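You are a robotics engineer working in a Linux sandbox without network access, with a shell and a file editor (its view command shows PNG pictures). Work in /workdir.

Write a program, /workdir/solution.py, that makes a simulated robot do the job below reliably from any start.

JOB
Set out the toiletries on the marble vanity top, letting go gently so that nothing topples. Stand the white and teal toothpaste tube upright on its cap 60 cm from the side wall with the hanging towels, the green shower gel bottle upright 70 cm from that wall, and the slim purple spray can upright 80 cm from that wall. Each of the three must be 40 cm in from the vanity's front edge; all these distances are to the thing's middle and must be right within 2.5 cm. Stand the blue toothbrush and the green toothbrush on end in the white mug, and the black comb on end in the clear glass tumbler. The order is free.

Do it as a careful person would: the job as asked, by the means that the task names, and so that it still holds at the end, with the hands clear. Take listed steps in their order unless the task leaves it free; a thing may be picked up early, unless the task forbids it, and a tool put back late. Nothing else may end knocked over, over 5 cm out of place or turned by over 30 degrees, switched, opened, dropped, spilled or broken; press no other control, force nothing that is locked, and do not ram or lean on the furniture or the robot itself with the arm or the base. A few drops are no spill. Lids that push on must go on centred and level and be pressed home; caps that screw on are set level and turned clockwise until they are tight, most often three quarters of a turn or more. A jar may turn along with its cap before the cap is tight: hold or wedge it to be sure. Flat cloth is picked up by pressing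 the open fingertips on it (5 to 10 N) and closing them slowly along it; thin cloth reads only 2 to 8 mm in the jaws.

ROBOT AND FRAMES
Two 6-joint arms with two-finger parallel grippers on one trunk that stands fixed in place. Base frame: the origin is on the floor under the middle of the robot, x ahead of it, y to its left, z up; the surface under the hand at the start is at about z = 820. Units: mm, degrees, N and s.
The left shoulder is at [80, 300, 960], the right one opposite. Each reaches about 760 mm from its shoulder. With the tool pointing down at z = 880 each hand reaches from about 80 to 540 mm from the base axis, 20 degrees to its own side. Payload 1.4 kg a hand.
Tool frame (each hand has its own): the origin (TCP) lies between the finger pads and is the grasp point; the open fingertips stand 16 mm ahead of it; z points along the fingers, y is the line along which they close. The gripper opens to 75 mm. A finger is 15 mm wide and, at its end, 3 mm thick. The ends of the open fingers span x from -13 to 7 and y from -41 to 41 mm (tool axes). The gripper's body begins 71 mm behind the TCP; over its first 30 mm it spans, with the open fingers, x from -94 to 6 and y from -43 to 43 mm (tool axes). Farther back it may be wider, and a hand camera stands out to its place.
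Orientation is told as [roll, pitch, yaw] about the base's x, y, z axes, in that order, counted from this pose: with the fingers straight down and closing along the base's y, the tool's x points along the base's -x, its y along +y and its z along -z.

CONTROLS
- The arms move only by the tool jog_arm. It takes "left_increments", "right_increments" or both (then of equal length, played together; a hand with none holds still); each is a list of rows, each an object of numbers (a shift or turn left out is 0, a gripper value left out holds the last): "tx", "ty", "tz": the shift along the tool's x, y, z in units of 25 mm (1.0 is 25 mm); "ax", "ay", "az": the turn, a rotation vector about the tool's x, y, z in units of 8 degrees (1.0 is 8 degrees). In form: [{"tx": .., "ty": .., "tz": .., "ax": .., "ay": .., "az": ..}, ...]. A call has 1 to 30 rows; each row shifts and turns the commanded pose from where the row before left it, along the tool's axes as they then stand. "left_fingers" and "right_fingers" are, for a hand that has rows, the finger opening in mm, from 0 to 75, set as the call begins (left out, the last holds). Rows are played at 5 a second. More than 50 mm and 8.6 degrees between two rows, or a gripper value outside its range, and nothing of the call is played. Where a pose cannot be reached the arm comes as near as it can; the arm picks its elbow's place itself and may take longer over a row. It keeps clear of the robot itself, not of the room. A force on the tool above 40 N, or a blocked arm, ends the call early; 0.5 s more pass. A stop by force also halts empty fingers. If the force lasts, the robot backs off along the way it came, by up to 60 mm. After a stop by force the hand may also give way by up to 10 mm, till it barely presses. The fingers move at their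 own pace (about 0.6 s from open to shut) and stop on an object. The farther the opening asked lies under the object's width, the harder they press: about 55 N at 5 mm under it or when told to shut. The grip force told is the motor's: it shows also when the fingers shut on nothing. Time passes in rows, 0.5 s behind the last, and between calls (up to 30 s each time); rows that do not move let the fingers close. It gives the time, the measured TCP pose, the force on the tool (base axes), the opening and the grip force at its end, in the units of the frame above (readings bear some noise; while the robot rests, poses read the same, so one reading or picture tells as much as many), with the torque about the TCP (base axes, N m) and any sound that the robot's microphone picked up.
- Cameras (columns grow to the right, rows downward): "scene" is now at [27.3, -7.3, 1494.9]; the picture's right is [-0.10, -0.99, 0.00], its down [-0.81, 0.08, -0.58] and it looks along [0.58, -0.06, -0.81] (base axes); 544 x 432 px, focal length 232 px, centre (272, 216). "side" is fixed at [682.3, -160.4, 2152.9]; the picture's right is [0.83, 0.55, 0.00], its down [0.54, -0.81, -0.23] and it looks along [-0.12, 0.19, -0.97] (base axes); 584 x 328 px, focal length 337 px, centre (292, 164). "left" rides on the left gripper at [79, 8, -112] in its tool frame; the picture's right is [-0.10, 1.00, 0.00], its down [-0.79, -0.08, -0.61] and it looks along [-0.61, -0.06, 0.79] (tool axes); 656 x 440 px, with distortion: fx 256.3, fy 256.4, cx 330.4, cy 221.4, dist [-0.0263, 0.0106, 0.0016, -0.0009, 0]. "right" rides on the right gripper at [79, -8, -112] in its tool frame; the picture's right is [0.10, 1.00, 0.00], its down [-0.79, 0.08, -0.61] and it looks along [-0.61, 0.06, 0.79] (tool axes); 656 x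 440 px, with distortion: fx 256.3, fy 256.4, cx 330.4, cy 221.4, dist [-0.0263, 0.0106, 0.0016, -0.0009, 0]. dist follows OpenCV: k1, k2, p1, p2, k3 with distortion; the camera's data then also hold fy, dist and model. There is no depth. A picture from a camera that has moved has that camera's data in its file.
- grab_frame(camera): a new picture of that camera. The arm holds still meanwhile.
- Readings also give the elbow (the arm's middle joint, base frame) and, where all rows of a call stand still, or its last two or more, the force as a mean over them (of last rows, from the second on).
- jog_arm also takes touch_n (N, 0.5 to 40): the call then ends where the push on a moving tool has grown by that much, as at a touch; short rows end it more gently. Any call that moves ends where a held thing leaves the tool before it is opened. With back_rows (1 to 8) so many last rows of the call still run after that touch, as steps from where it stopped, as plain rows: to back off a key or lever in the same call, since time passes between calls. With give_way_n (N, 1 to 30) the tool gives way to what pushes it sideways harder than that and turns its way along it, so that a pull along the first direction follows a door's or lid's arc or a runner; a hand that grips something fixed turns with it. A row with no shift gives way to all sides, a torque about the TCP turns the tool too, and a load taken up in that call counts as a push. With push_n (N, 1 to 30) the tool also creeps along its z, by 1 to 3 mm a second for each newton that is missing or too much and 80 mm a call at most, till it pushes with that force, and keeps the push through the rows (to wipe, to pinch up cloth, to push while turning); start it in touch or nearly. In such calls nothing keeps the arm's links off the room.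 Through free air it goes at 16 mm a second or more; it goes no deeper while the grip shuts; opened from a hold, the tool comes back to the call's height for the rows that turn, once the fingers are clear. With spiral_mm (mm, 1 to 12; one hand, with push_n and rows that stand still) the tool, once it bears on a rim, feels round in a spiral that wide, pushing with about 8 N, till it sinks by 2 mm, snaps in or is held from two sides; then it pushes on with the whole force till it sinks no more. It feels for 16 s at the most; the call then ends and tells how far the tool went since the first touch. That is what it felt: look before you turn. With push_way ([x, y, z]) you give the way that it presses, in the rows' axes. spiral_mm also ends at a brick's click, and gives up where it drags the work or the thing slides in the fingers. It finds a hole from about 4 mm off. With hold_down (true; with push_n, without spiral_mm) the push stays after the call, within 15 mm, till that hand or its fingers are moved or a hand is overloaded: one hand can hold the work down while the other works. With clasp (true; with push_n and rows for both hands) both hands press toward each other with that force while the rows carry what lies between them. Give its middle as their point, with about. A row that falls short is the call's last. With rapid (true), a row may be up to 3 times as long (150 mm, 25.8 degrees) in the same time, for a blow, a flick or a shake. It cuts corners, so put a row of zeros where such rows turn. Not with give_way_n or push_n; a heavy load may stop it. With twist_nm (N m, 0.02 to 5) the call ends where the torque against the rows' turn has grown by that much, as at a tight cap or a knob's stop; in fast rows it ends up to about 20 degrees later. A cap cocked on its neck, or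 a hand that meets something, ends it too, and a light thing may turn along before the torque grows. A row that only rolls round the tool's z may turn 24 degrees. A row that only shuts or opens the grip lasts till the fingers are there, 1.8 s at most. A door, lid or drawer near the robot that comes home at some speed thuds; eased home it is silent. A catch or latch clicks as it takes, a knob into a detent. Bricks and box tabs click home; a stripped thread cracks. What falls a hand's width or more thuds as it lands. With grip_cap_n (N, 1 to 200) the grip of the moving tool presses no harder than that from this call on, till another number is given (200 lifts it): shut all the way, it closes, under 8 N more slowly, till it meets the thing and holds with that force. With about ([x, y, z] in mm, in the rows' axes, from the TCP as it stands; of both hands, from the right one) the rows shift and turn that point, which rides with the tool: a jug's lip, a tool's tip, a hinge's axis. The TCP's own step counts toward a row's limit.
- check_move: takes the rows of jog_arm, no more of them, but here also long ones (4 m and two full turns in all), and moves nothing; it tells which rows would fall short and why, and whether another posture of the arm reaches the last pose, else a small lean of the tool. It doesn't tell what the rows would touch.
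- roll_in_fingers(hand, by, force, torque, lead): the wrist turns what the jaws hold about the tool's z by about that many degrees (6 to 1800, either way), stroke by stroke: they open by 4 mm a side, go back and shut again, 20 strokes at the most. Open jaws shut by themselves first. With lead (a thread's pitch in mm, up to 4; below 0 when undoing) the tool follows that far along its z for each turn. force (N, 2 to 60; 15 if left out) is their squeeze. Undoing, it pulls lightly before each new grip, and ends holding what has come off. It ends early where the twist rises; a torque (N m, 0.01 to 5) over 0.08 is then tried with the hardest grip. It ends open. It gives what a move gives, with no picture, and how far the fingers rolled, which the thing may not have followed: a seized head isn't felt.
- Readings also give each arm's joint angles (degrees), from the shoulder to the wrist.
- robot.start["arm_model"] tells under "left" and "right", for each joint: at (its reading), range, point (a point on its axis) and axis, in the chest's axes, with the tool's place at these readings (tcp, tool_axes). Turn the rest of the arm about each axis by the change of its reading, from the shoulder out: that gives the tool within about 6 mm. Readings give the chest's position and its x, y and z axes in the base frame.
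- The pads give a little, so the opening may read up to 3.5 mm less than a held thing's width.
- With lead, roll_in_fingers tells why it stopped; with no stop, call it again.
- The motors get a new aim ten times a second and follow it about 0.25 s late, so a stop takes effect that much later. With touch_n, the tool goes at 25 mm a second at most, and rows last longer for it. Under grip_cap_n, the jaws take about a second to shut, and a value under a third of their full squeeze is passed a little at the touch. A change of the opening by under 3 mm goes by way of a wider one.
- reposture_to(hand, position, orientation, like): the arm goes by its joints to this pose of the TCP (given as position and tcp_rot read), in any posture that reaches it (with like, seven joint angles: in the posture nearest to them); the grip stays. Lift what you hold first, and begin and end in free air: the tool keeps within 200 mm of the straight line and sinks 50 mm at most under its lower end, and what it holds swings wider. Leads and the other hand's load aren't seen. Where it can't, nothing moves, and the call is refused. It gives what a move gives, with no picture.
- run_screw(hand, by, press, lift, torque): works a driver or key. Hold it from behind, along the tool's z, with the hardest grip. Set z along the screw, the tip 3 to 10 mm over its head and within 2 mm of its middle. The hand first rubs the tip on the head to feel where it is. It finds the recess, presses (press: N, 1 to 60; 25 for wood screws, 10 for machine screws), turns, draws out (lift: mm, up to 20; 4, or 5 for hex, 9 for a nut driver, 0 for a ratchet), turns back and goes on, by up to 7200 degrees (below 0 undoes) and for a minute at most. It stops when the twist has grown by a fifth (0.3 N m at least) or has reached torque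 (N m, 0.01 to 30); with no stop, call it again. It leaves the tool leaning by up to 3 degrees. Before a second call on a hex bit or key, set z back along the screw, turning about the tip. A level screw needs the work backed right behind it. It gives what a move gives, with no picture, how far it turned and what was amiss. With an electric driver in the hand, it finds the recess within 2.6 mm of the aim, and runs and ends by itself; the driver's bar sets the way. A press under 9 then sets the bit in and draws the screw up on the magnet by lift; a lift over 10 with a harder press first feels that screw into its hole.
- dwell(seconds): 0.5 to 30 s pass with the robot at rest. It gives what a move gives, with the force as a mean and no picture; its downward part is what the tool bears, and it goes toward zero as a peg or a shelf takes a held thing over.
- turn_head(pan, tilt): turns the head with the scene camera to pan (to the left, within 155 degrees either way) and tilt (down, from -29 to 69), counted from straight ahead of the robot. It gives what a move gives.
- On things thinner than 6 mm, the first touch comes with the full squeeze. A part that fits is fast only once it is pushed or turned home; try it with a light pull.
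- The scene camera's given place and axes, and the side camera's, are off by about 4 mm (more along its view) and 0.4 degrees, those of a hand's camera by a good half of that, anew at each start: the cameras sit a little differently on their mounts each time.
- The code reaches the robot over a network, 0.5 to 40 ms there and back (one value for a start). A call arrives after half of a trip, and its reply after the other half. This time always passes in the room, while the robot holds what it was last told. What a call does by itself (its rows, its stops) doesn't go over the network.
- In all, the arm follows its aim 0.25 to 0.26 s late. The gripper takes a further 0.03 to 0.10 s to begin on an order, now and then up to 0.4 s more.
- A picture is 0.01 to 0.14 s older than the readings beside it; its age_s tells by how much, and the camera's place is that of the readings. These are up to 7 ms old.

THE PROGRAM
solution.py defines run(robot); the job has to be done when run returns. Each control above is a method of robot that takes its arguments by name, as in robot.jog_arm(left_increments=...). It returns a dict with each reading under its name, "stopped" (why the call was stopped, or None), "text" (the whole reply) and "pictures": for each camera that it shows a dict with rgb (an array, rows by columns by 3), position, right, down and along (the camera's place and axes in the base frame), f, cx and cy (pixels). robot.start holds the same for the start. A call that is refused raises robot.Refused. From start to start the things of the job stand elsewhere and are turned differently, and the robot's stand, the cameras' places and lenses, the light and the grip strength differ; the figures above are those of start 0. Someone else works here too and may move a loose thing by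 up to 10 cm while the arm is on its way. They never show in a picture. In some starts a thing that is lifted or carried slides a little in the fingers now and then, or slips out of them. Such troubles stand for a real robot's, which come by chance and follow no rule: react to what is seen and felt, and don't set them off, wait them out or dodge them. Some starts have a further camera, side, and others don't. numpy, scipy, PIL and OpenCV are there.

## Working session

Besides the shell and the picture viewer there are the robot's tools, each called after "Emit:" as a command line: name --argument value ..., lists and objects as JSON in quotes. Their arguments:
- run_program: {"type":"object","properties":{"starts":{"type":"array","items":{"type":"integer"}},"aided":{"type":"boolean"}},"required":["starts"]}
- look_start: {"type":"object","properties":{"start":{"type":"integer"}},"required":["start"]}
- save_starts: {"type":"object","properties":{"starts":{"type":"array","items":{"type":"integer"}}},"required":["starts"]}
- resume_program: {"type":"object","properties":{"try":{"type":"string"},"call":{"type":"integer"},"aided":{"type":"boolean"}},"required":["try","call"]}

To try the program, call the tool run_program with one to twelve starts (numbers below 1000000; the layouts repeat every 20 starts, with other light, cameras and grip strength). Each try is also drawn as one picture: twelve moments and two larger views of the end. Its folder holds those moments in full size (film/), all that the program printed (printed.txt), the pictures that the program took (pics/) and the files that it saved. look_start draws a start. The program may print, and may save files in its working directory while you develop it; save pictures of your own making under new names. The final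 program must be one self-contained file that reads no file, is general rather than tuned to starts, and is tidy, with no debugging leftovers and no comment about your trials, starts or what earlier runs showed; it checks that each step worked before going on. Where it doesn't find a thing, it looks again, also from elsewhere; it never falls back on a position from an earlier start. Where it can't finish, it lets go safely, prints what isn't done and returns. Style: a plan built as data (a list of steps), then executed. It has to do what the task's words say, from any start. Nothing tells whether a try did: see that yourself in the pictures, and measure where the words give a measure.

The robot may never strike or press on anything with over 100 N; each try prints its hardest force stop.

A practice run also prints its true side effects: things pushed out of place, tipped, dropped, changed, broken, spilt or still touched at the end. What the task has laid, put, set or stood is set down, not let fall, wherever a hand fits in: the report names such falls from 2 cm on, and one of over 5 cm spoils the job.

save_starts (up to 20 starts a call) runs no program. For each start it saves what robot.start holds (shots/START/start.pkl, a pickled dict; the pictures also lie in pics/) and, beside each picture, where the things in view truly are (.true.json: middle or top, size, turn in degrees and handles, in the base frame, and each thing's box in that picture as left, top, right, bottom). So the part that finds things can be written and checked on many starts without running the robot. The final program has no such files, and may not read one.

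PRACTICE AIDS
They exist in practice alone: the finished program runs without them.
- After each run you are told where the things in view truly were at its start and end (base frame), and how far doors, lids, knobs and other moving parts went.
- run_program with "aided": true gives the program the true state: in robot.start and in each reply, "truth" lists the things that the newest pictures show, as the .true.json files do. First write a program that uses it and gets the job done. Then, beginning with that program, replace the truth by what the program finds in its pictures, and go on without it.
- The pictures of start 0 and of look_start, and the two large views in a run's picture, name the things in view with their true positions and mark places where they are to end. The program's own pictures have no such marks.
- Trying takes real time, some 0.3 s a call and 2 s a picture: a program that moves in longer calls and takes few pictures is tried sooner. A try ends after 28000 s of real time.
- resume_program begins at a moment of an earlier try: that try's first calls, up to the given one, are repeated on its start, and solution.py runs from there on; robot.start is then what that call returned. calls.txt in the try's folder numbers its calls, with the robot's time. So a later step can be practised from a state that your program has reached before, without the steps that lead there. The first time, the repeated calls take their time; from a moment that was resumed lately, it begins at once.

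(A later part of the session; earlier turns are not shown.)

Emit:
run_program --starts '[552,553,555,559]'

```text
start 552: the program ran to its end; ended at 521 s after 472 calls; force stops 0; side effects: none; picture: runs/038_start552/film.png
truly, at the start (base frame, mm): shower gel bottle middle [652.0, 340.0, 908.0], turned 0.0 degrees; vanity top top [830.0, 530.0, 820.0], turned -90.0 degrees; hair spray can middle [535.0, 181.0, 897.0], turned 179.0 degrees; toothpaste tube middle [455.0, 313.0, 902.0], turned -49.0 degrees; toothbrush middle [470.0, 125.0, 828.0], turned -90.0 degrees; mug middle [552.0, 0.0, 867.0], turned 78.0 degrees; toothbrush middle [400.0, 125.0, 828.0], turned -90.0 degrees; comb middle [397.0, -134.0, 822.0], turned 80.0 degrees; tumbler middle [533.0, -267.0, 866.0], turned -94.0 degrees; right vanity drawer middle [466.0, -228.0, 732.0], slid to 0.0 (shut 0.0, open 300.0); middle vanity drawer middle [467.0, 310.0, 733.0], slid to 0.0 (shut 0.0, open 300.0); lid middle [535.0, 181.0, 964.0], turned 179.0 degrees; shower gel bottle flip lid middle [652.0, 340.0, 1000.0], turned to -0.0 degrees (shut 0.0, open 150.0); door lever middle [75.0, -569.0, 972.0], turned to -0.0 degrees (shut 0.0, open 35.0); nail brush middle [650.0, 555.0, 837.0], turned -90.0 degrees
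truly, at the end (base frame, mm): shower gel bottle middle [755.0, 305.0, 908.0], turned 6.0 degrees; vanity top top [830.0, 530.0, 820.0], turned -90.0 degrees; hair spray can middle [756.0, 202.0, 897.0], turned -174.0 degrees; toothpaste tube middle [752.0, 402.0, 902.0], turned -32.0 degrees; toothbrush middle [549.0, -39.0, 909.0], turned -61.0 degrees; mug middle [552.0, 0.0, 867.0], turned 77.0 degrees; toothbrush middle [562.0, -32.0, 908.0], turned -64.0 degrees; comb middle [560.0, -267.0, 906.0], turned 0.0 degrees; tumbler middle [536.0, -268.0, 866.0], turned -93.0 degrees; door lever middle [75.0, -569.0, 972.0], turned to -0.0 degrees (shut 0.0, open 35.0); fan switch middle [377.0, -540.0, 1392.0], turned to -5.0 degrees (shut -5.0, open 5.0); middle vanity drawer middle [467.0, 310.0, 733.0], slid to 0.0 (shut 0.0, open 300.0); right vanity drawer middle [466.0, -228.0, 732.0], slid to 0.0 (shut 0.0, open 300.0)
truly, parts that move: right vanity drawer slides from 0 (shut) to 300 (open) mm: 0 at the start, 0 to 0 on the way, 0 at the end; middle vanity drawer slides from 0 (shut) to 300 (open) mm: 0 at the start, 0 to 0 on the way, 0 at the end; shower gel bottle flip lid turns from 0 (shut) to 150 (open) degrees: -0 at the start, -0 to -0 on the way, -0 at the end; door lever turns from 0 (shut) to 35 (open) degrees: -0 at the start, -0 to -0 on the way, -0 at the end; fan switch turns from -5 (shut) to 5 (open) degrees: -5 at the start, -5 to -5 on the way, -5 at the end; light switch turns from -5 (shut) to 5 (open) degrees: 5 at the start, 5 to 5 on the way, 5 at the end; left vanity drawer slides from 0 (shut) to 220 (open) mm: 0 at the start, 0 to 0 on the way, 0 at the end; tap lever turns from 0 (shut) to 24 (open) degrees: -0 at the start,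 -0 to -0 on the way, -0 at the end
All six things are in their places.

start 553: the program ran to its end; ended at 552 s after 506 calls; force stops 0; side effects: none; picture: runs/038_start553/film.png
truly, at the start (base frame, mm): shower gel bottle middle [669.0, 527.0, 908.0], turned 0.0 degrees; vanity top top [730.0, 480.0, 820.0], turned -90.0 degrees; hair spray can middle [470.0, 343.0, 897.0], turned -109.0 degrees; toothpaste tube middle [415.0, 488.0, 902.0], turned 178.0 degrees; toothbrush middle [370.0, 308.0, 828.0], turned -90.0 degrees; mug middle [450.0, 153.0, 867.0], turned 75.0 degrees; toothbrush middle [284.0, 329.0, 828.0], turned 93.0 degrees; comb middle [297.0, 107.0, 822.0], turned 56.0 degrees; tumbler middle [474.0, -23.0, 866.0], turned 119.0 degrees; right vanity drawer middle [366.0, -278.0, 732.0], slid to 0.0 (shut 0.0, open 300.0); middle vanity drawer middle [367.0, 260.0, 733.0], slid to 0.0 (shut 0.0, open 300.0); lid middle [470.0, 343.0, 964.0], turned -109.0 degrees; left vanity drawer middle [368.0, 710.0, 733.0], slid to 0.0 (shut 0.0, open 220.0); shower gel bottle flip lid middle [669.0, 527.0, 1000.0], turned to -0.0 degrees (shut 0.0, open 150.0)
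truly, at the end (base frame, mm): shower gel bottle middle [655.0, 243.0, 908.0], turned 0.0 degrees; vanity top top [730.0, 480.0, 820.0], turned -90.0 degrees; hair spray can middle [651.0, 143.0, 897.0], turned -163.0 degrees; toothpaste tube middle [655.0, 347.0, 902.0], turned -176.0 degrees; toothbrush middle [435.0, 114.0, 921.0], turned -72.0 degrees; mug middle [450.0, 153.0, 867.0], turned 75.0 degrees; toothbrush middle [448.0, 107.0, 919.0], turned -92.0 degrees; comb middle [450.0, -19.0, 906.0], turned -10.0 degrees; tumbler middle [474.0, -23.0, 866.0], turned 119.0 degrees; right vanity drawer middle [366.0, -278.0, 732.0], slid to 0.0 (shut 0.0, open 300.0); middle vanity drawer middle [367.0, 260.0, 733.0], slid to 0.0 (shut 0.0, open 300.0); shower gel bottle flip lid middle [655.0, 242.0, 1000.0], turned to -0.0 degrees (shut 0.0, open 150.0)
truly, parts that move: right vanity drawer slides from 0 (shut) to 300 (open) mm: 0 at the start, 0 to 0 on the way, 0 at the end; middle vanity drawer slides from 0 (shut) to 300 (open) mm: 0 at the start, 0 to 0 on the way, 0 at the end; left vanity drawer slides from 0 (shut) to 220 (open) mm: 0 at the start, 0 to 0 on the way, 0 at the end; shower gel bottle flip lid turns from 0 (shut) to 150 (open) degrees: -0 at the start, -0 to -0 on the way, -0 at the end; light switch turns from -5 (shut) to 5 (open) degrees: 5 at the start, 5 to 5 on the way, 5 at the end; fan switch turns from -5 (shut) to 5 (open) degrees: -5 at the start, -5 to -5 on the way, -5 at the end; tap lever turns from 0 (shut) to 24 (open) degrees: -0 at the start, -0 to -0 on the way, -0 at the end; tap temperature collar turns from -45 (shut) to 45 (open) degrees: -0 at the start, -0 to -0 on the way, -0 at the end
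All six things are in their places.

start 555: the program ran to its end; ended at 557 s after 531 calls; force stops 0; side effects: none; picture: runs/038_start555/film.png
truly, at the start (base frame, mm): shower gel bottle middle [599.0, 318.0, 908.0], turned 0.0 degrees; vanity top top [780.0, 480.0, 820.0], turned -90.0 degrees; hair spray can middle [525.0, 67.0, 897.0], turned 163.0 degrees; toothpaste tube middle [399.0, 394.0, 902.0], turned 11.0 degrees; toothbrush middle [417.0, 138.0, 828.0], turned 128.0 degrees; mug middle [496.0, -83.0, 867.0], turned -9.0 degrees; toothbrush middle [320.0, 120.0, 828.0], turned -90.0 degrees; comb middle [320.0, -100.0, 822.0], turned -90.0 degrees; tumbler middle [418.0, -226.0, 866.0], turned -28.0 degrees; right vanity drawer middle [416.0, -278.0, 732.0], slid to 0.0 (shut 0.0, open 300.0); left vanity drawer middle [418.0, 710.0, 733.0], slid to 0.0 (shut 0.0, open 220.0); nail brush middle [570.0, 550.0, 837.0], turned -90.0 degrees; middle vanity drawer middle [417.0, 260.0, 733.0], slid to 0.0 (shut 0.0, open 300.0); door lever middle [25.0, -619.0, 972.0], turned to -0.0 degrees (shut 0.0, open 35.0); shower gel bottle flip lid middle [599.0, 318.0, 1000.0], turned to -0.0 degrees (shut 0.0, open 150.0); lid middle [525.0, 67.0, 964.0], turned 163.0 degrees
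truly, at the end (base frame, mm): shower gel bottle middle [708.0, 254.0, 908.0], turned -12.0 degrees; vanity top top [780.0, 480.0, 820.0], turned -90.0 degrees; hair spray can middle [706.0, 151.0, 897.0], turned 166.0 degrees; toothpaste tube middle [705.0, 353.0, 902.0], turned 5.0 degrees; toothbrush middle [481.0, -98.0, 908.0], turned -96.0 degrees; mug middle [499.0, -79.0, 867.0], turned -2.0 degrees; toothbrush middle [455.0, -65.0, 905.0], turned 127.0 degrees; comb middle [442.0, -233.0, 906.0], turned 164.0 degrees; tumbler middle [418.0, -226.0, 866.0], turned -28.0 degrees; door lever middle [25.0, -619.0, 972.0], turned to -0.0 degrees (shut 0.0, open 35.0); right vanity drawer middle [416.0, -278.0, 732.0], slid to 0.0 (shut 0.0, open 300.0); middle vanity drawer middle [417.0, 260.0, 733.0], slid to 0.0 (shut 0.0, open 300.0)
truly, parts that move: right vanity drawer slides from 0 (shut) to 300 (open) mm: 0 at the start, 0 to 0 on the way, 0 at the end; left vanity drawer slides from 0 (shut) to 220 (open) mm: 0 at the start, 0 to 0 on the way, 0 at the end; middle vanity drawer slides from 0 (shut) to 300 (open) mm: 0 at the start, 0 to 0 on the way, 0 at the end; door lever turns from 0 (shut) to 35 (open) degrees: -0 at the start, -0 to -0 on the way, -0 at the end; shower gel bottle flip lid turns from 0 (shut) to 150 (open) degrees: -0 at the start, -0 to -0 on the way, -0 at the end; light switch turns from -5 (shut) to 5 (open) degrees: 5 at the start, 5 to 5 on the way, 5 at the end; fan switch turns from -5 (shut) to 5 (open) degrees: -5 at the start, -5 to -5 on the way, -5 at the end; tap lever turns from 0 (shut) to 24 (open) degrees: -0 at the start, -0 to -0 on the way, -0 at the end
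All six things are in their places.

start 559: the program ran to its end; ended at 509 s after 487 calls; force stops 0; side effects: none; picture: runs/038_start559/film.png
truly, at the start (base frame, mm): shower gel bottle middle [678.0, 171.0, 908.0], turned 0.0 degrees; vanity top top [830.0, 530.0, 820.0], turned -90.0 degrees; hair spray can middle [551.0, -19.0, 897.0], turned 92.0 degrees; toothpaste tube middle [580.0, 100.0, 902.0], turned 19.0 degrees; toothbrush middle [470.0, 3.0, 828.0], turned -90.0 degrees; mug middle [500.0, -185.0, 867.0], turned 143.0 degrees; toothbrush middle [400.0, 3.0, 828.0], turned -90.0 degrees; comb middle [378.0, -287.0, 822.0], turned -84.0 degrees; tumbler middle [572.0, -387.0, 866.0], turned -132.0 degrees; middle vanity drawer middle [467.0, 310.0, 733.0], slid to 0.0 (shut 0.0, open 300.0); right vanity drawer middle [466.0, -228.0, 732.0], slid to 0.0 (shut 0.0, open 300.0); nail brush middle [650.0, 433.0, 837.0], turned -90.0 degrees; shower gel bottle flip lid middle [678.0, 171.0, 1000.0], turned to -0.0 degrees (shut 0.0, open 150.0); lid middle [551.0, -19.0, 964.0], turned 92.0 degrees; door lever middle [75.0, -569.0, 972.0], turned to -0.0 degrees (shut 0.0, open 35.0)
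truly, at the end (base frame, mm): shower gel bottle middle [750.0, 296.0, 908.0], turned 16.0 degrees; vanity top top [830.0, 530.0, 820.0], turned -90.0 degrees; hair spray can middle [754.0, 196.0, 897.0], turned 91.0 degrees; toothpaste tube middle [759.0, 389.0, 902.0], turned 79.0 degrees; toothbrush middle [531.0, -220.0, 921.0], turned -56.0 degrees; mug middle [501.0, -186.0, 867.0], turned 143.0 degrees; toothbrush middle [540.0, -209.0, 921.0], turned -61.0 degrees; comb middle [595.0, -395.0, 906.0], turned -19.0 degrees; tumbler middle [572.0, -387.0, 866.0], turned -132.0 degrees; door lever middle [75.0, -569.0, 972.0], turned to -0.0 degrees (shut 0.0, open 35.0); middle vanity drawer middle [467.0, 310.0, 733.0], slid to 0.0 (shut 0.0, open 300.0); right vanity drawer middle [466.0, -228.0, 732.0], slid to 0.0 (shut 0.0, open 300.0)
truly, parts that move: middle vanity drawer slides from 0 (shut) to 300 (open) mm: 0 at the start, 0 to 0 on the way, 0 at the end; right vanity drawer slides from 0 (shut) to 300 (open) mm: 0 at the start, 0 to 0 on the way, 0 at the end; shower gel bottle flip lid turns from 0 (shut) to 150 (open) degrees: -0 at the start, -0 to -0 on the way, -0 at the end; door lever turns from 0 (shut) to 35 (open) degrees: -0 at the start, -0 to -0 on the way, -0 at the end; light switch turns from -5 (shut) to 5 (open) degrees: 5 at the start, 5 to 5 on the way, 5 at the end; fan switch turns from -5 (shut) to 5 (open) degrees: -5 at the start, -5 to -5 on the way, -5 at the end; latch bolt slides from 0 (shut) to 14 (open) mm: -0 at the start, -0 to -0 on the way, -0 at the end; left vanity drawer slides from 0 (shut) to 220 (open) mm: 0 at the start, 0 to 0 on the way, 0 at the end
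All six things are in their places.
```

```bash
cd /workdir; python - <<'E'
import cv2,glob,numpy as np
tiles=[]
for d in sorted(glob.glob('runs/03[78]_start*')):
    im=cv2.imread(d+'/film.png')
    t=cv2.resize(im[440:560,1030:1210],None,fx=2.4,fy=2.4,interpolation=cv2.INTER_CUBIC)
    cv2.putText(t,d[-3:],(4,18),0,0.6,(0,255,255),2); tiles.append(t)
cv2.imwrite('/tmp/ends2.png',np.vstack([np.hstack(tiles[i:i+4]) for i in (0,4)]))
E
cmp solution.py runs/038_start559/solution.py && cmp solution.py runs/035_start501/solution.py && echo "same file in all tries"; grep -H Trouble runs/03[5-8]_*/printed.txt | cut -c1-170; grep -n -i -E "truth|open\(|pickle|imwrite|\.json|debug|TODO" solution.py; grep -n -E "^(import|from) " solution.py
```

```text
same file in all tries
runs/035_start507/printed.txt:Trouble with the comb: the comb cannot be set down as it is held now.
runs/035_start507/printed.txt:Trouble with the comb: the comb is no longer before the fingers.
runs/035_start517/printed.txt:Trouble with the blue toothbrush: the blue toothbrush is no longer as it was seen.
runs/036_start525/printed.txt:Trouble with the comb: the comb is no longer before the fingers.
runs/036_start525/printed.txt:Trouble with the comb: the comb is no longer as it was seen.
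runs/036_start529/printed.txt:Trouble with the comb: the right arm halted: stopped in row 10 (right hand): the held thing left the tool; the commanded pose is now the mea
runs/036_start529/printed.txt:Trouble with the comb: the comb is no longer as it was seen.
runs/036_start536/printed.txt:Trouble with the comb: the comb is no longer before the fingers.
9:import heapq
10:import itertools
11:from collections import Counter
12:from contextlib import suppress
13:from copy import copy
14:from dataclasses import dataclass, field, replace
15:from functools import cache
17:import cv2
18:import numpy as np
19:from scipy.optimize import least_squares
20:from scipy.spatial.transform import Rotation
```

View /tmp/ends2.png

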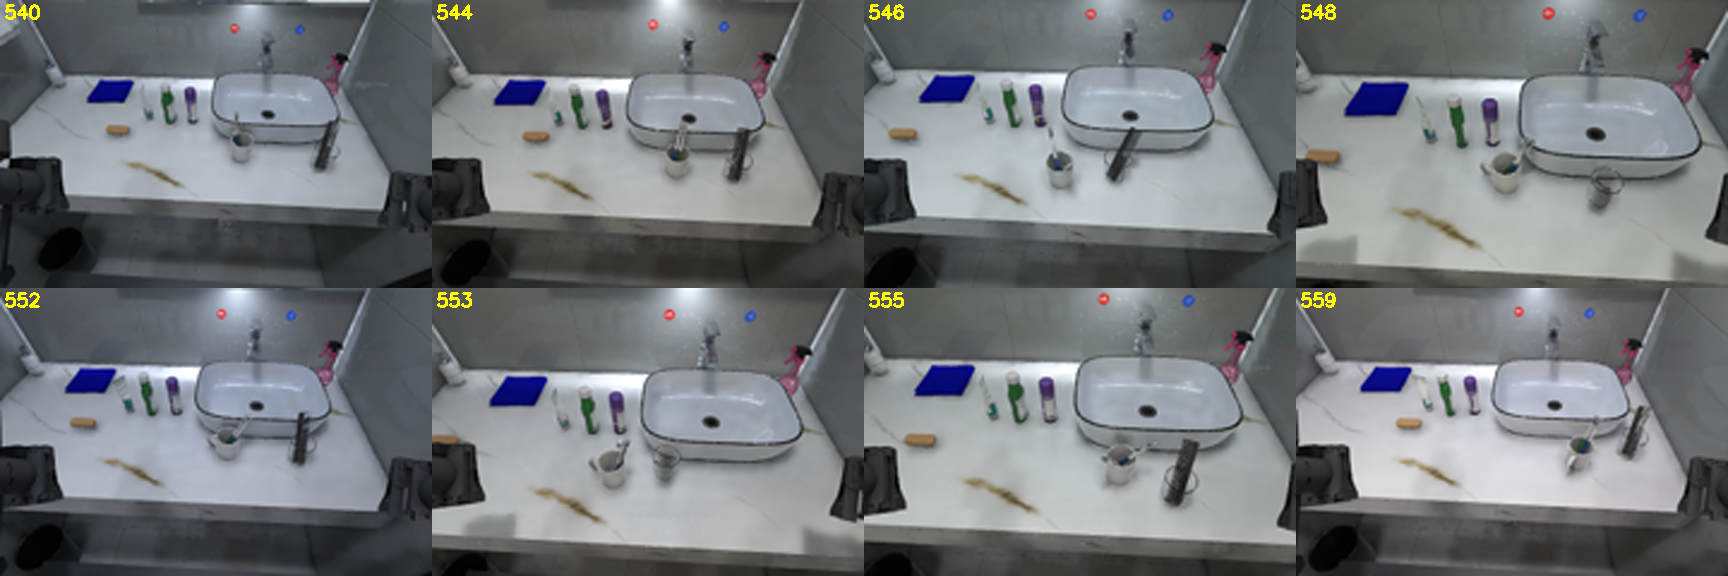

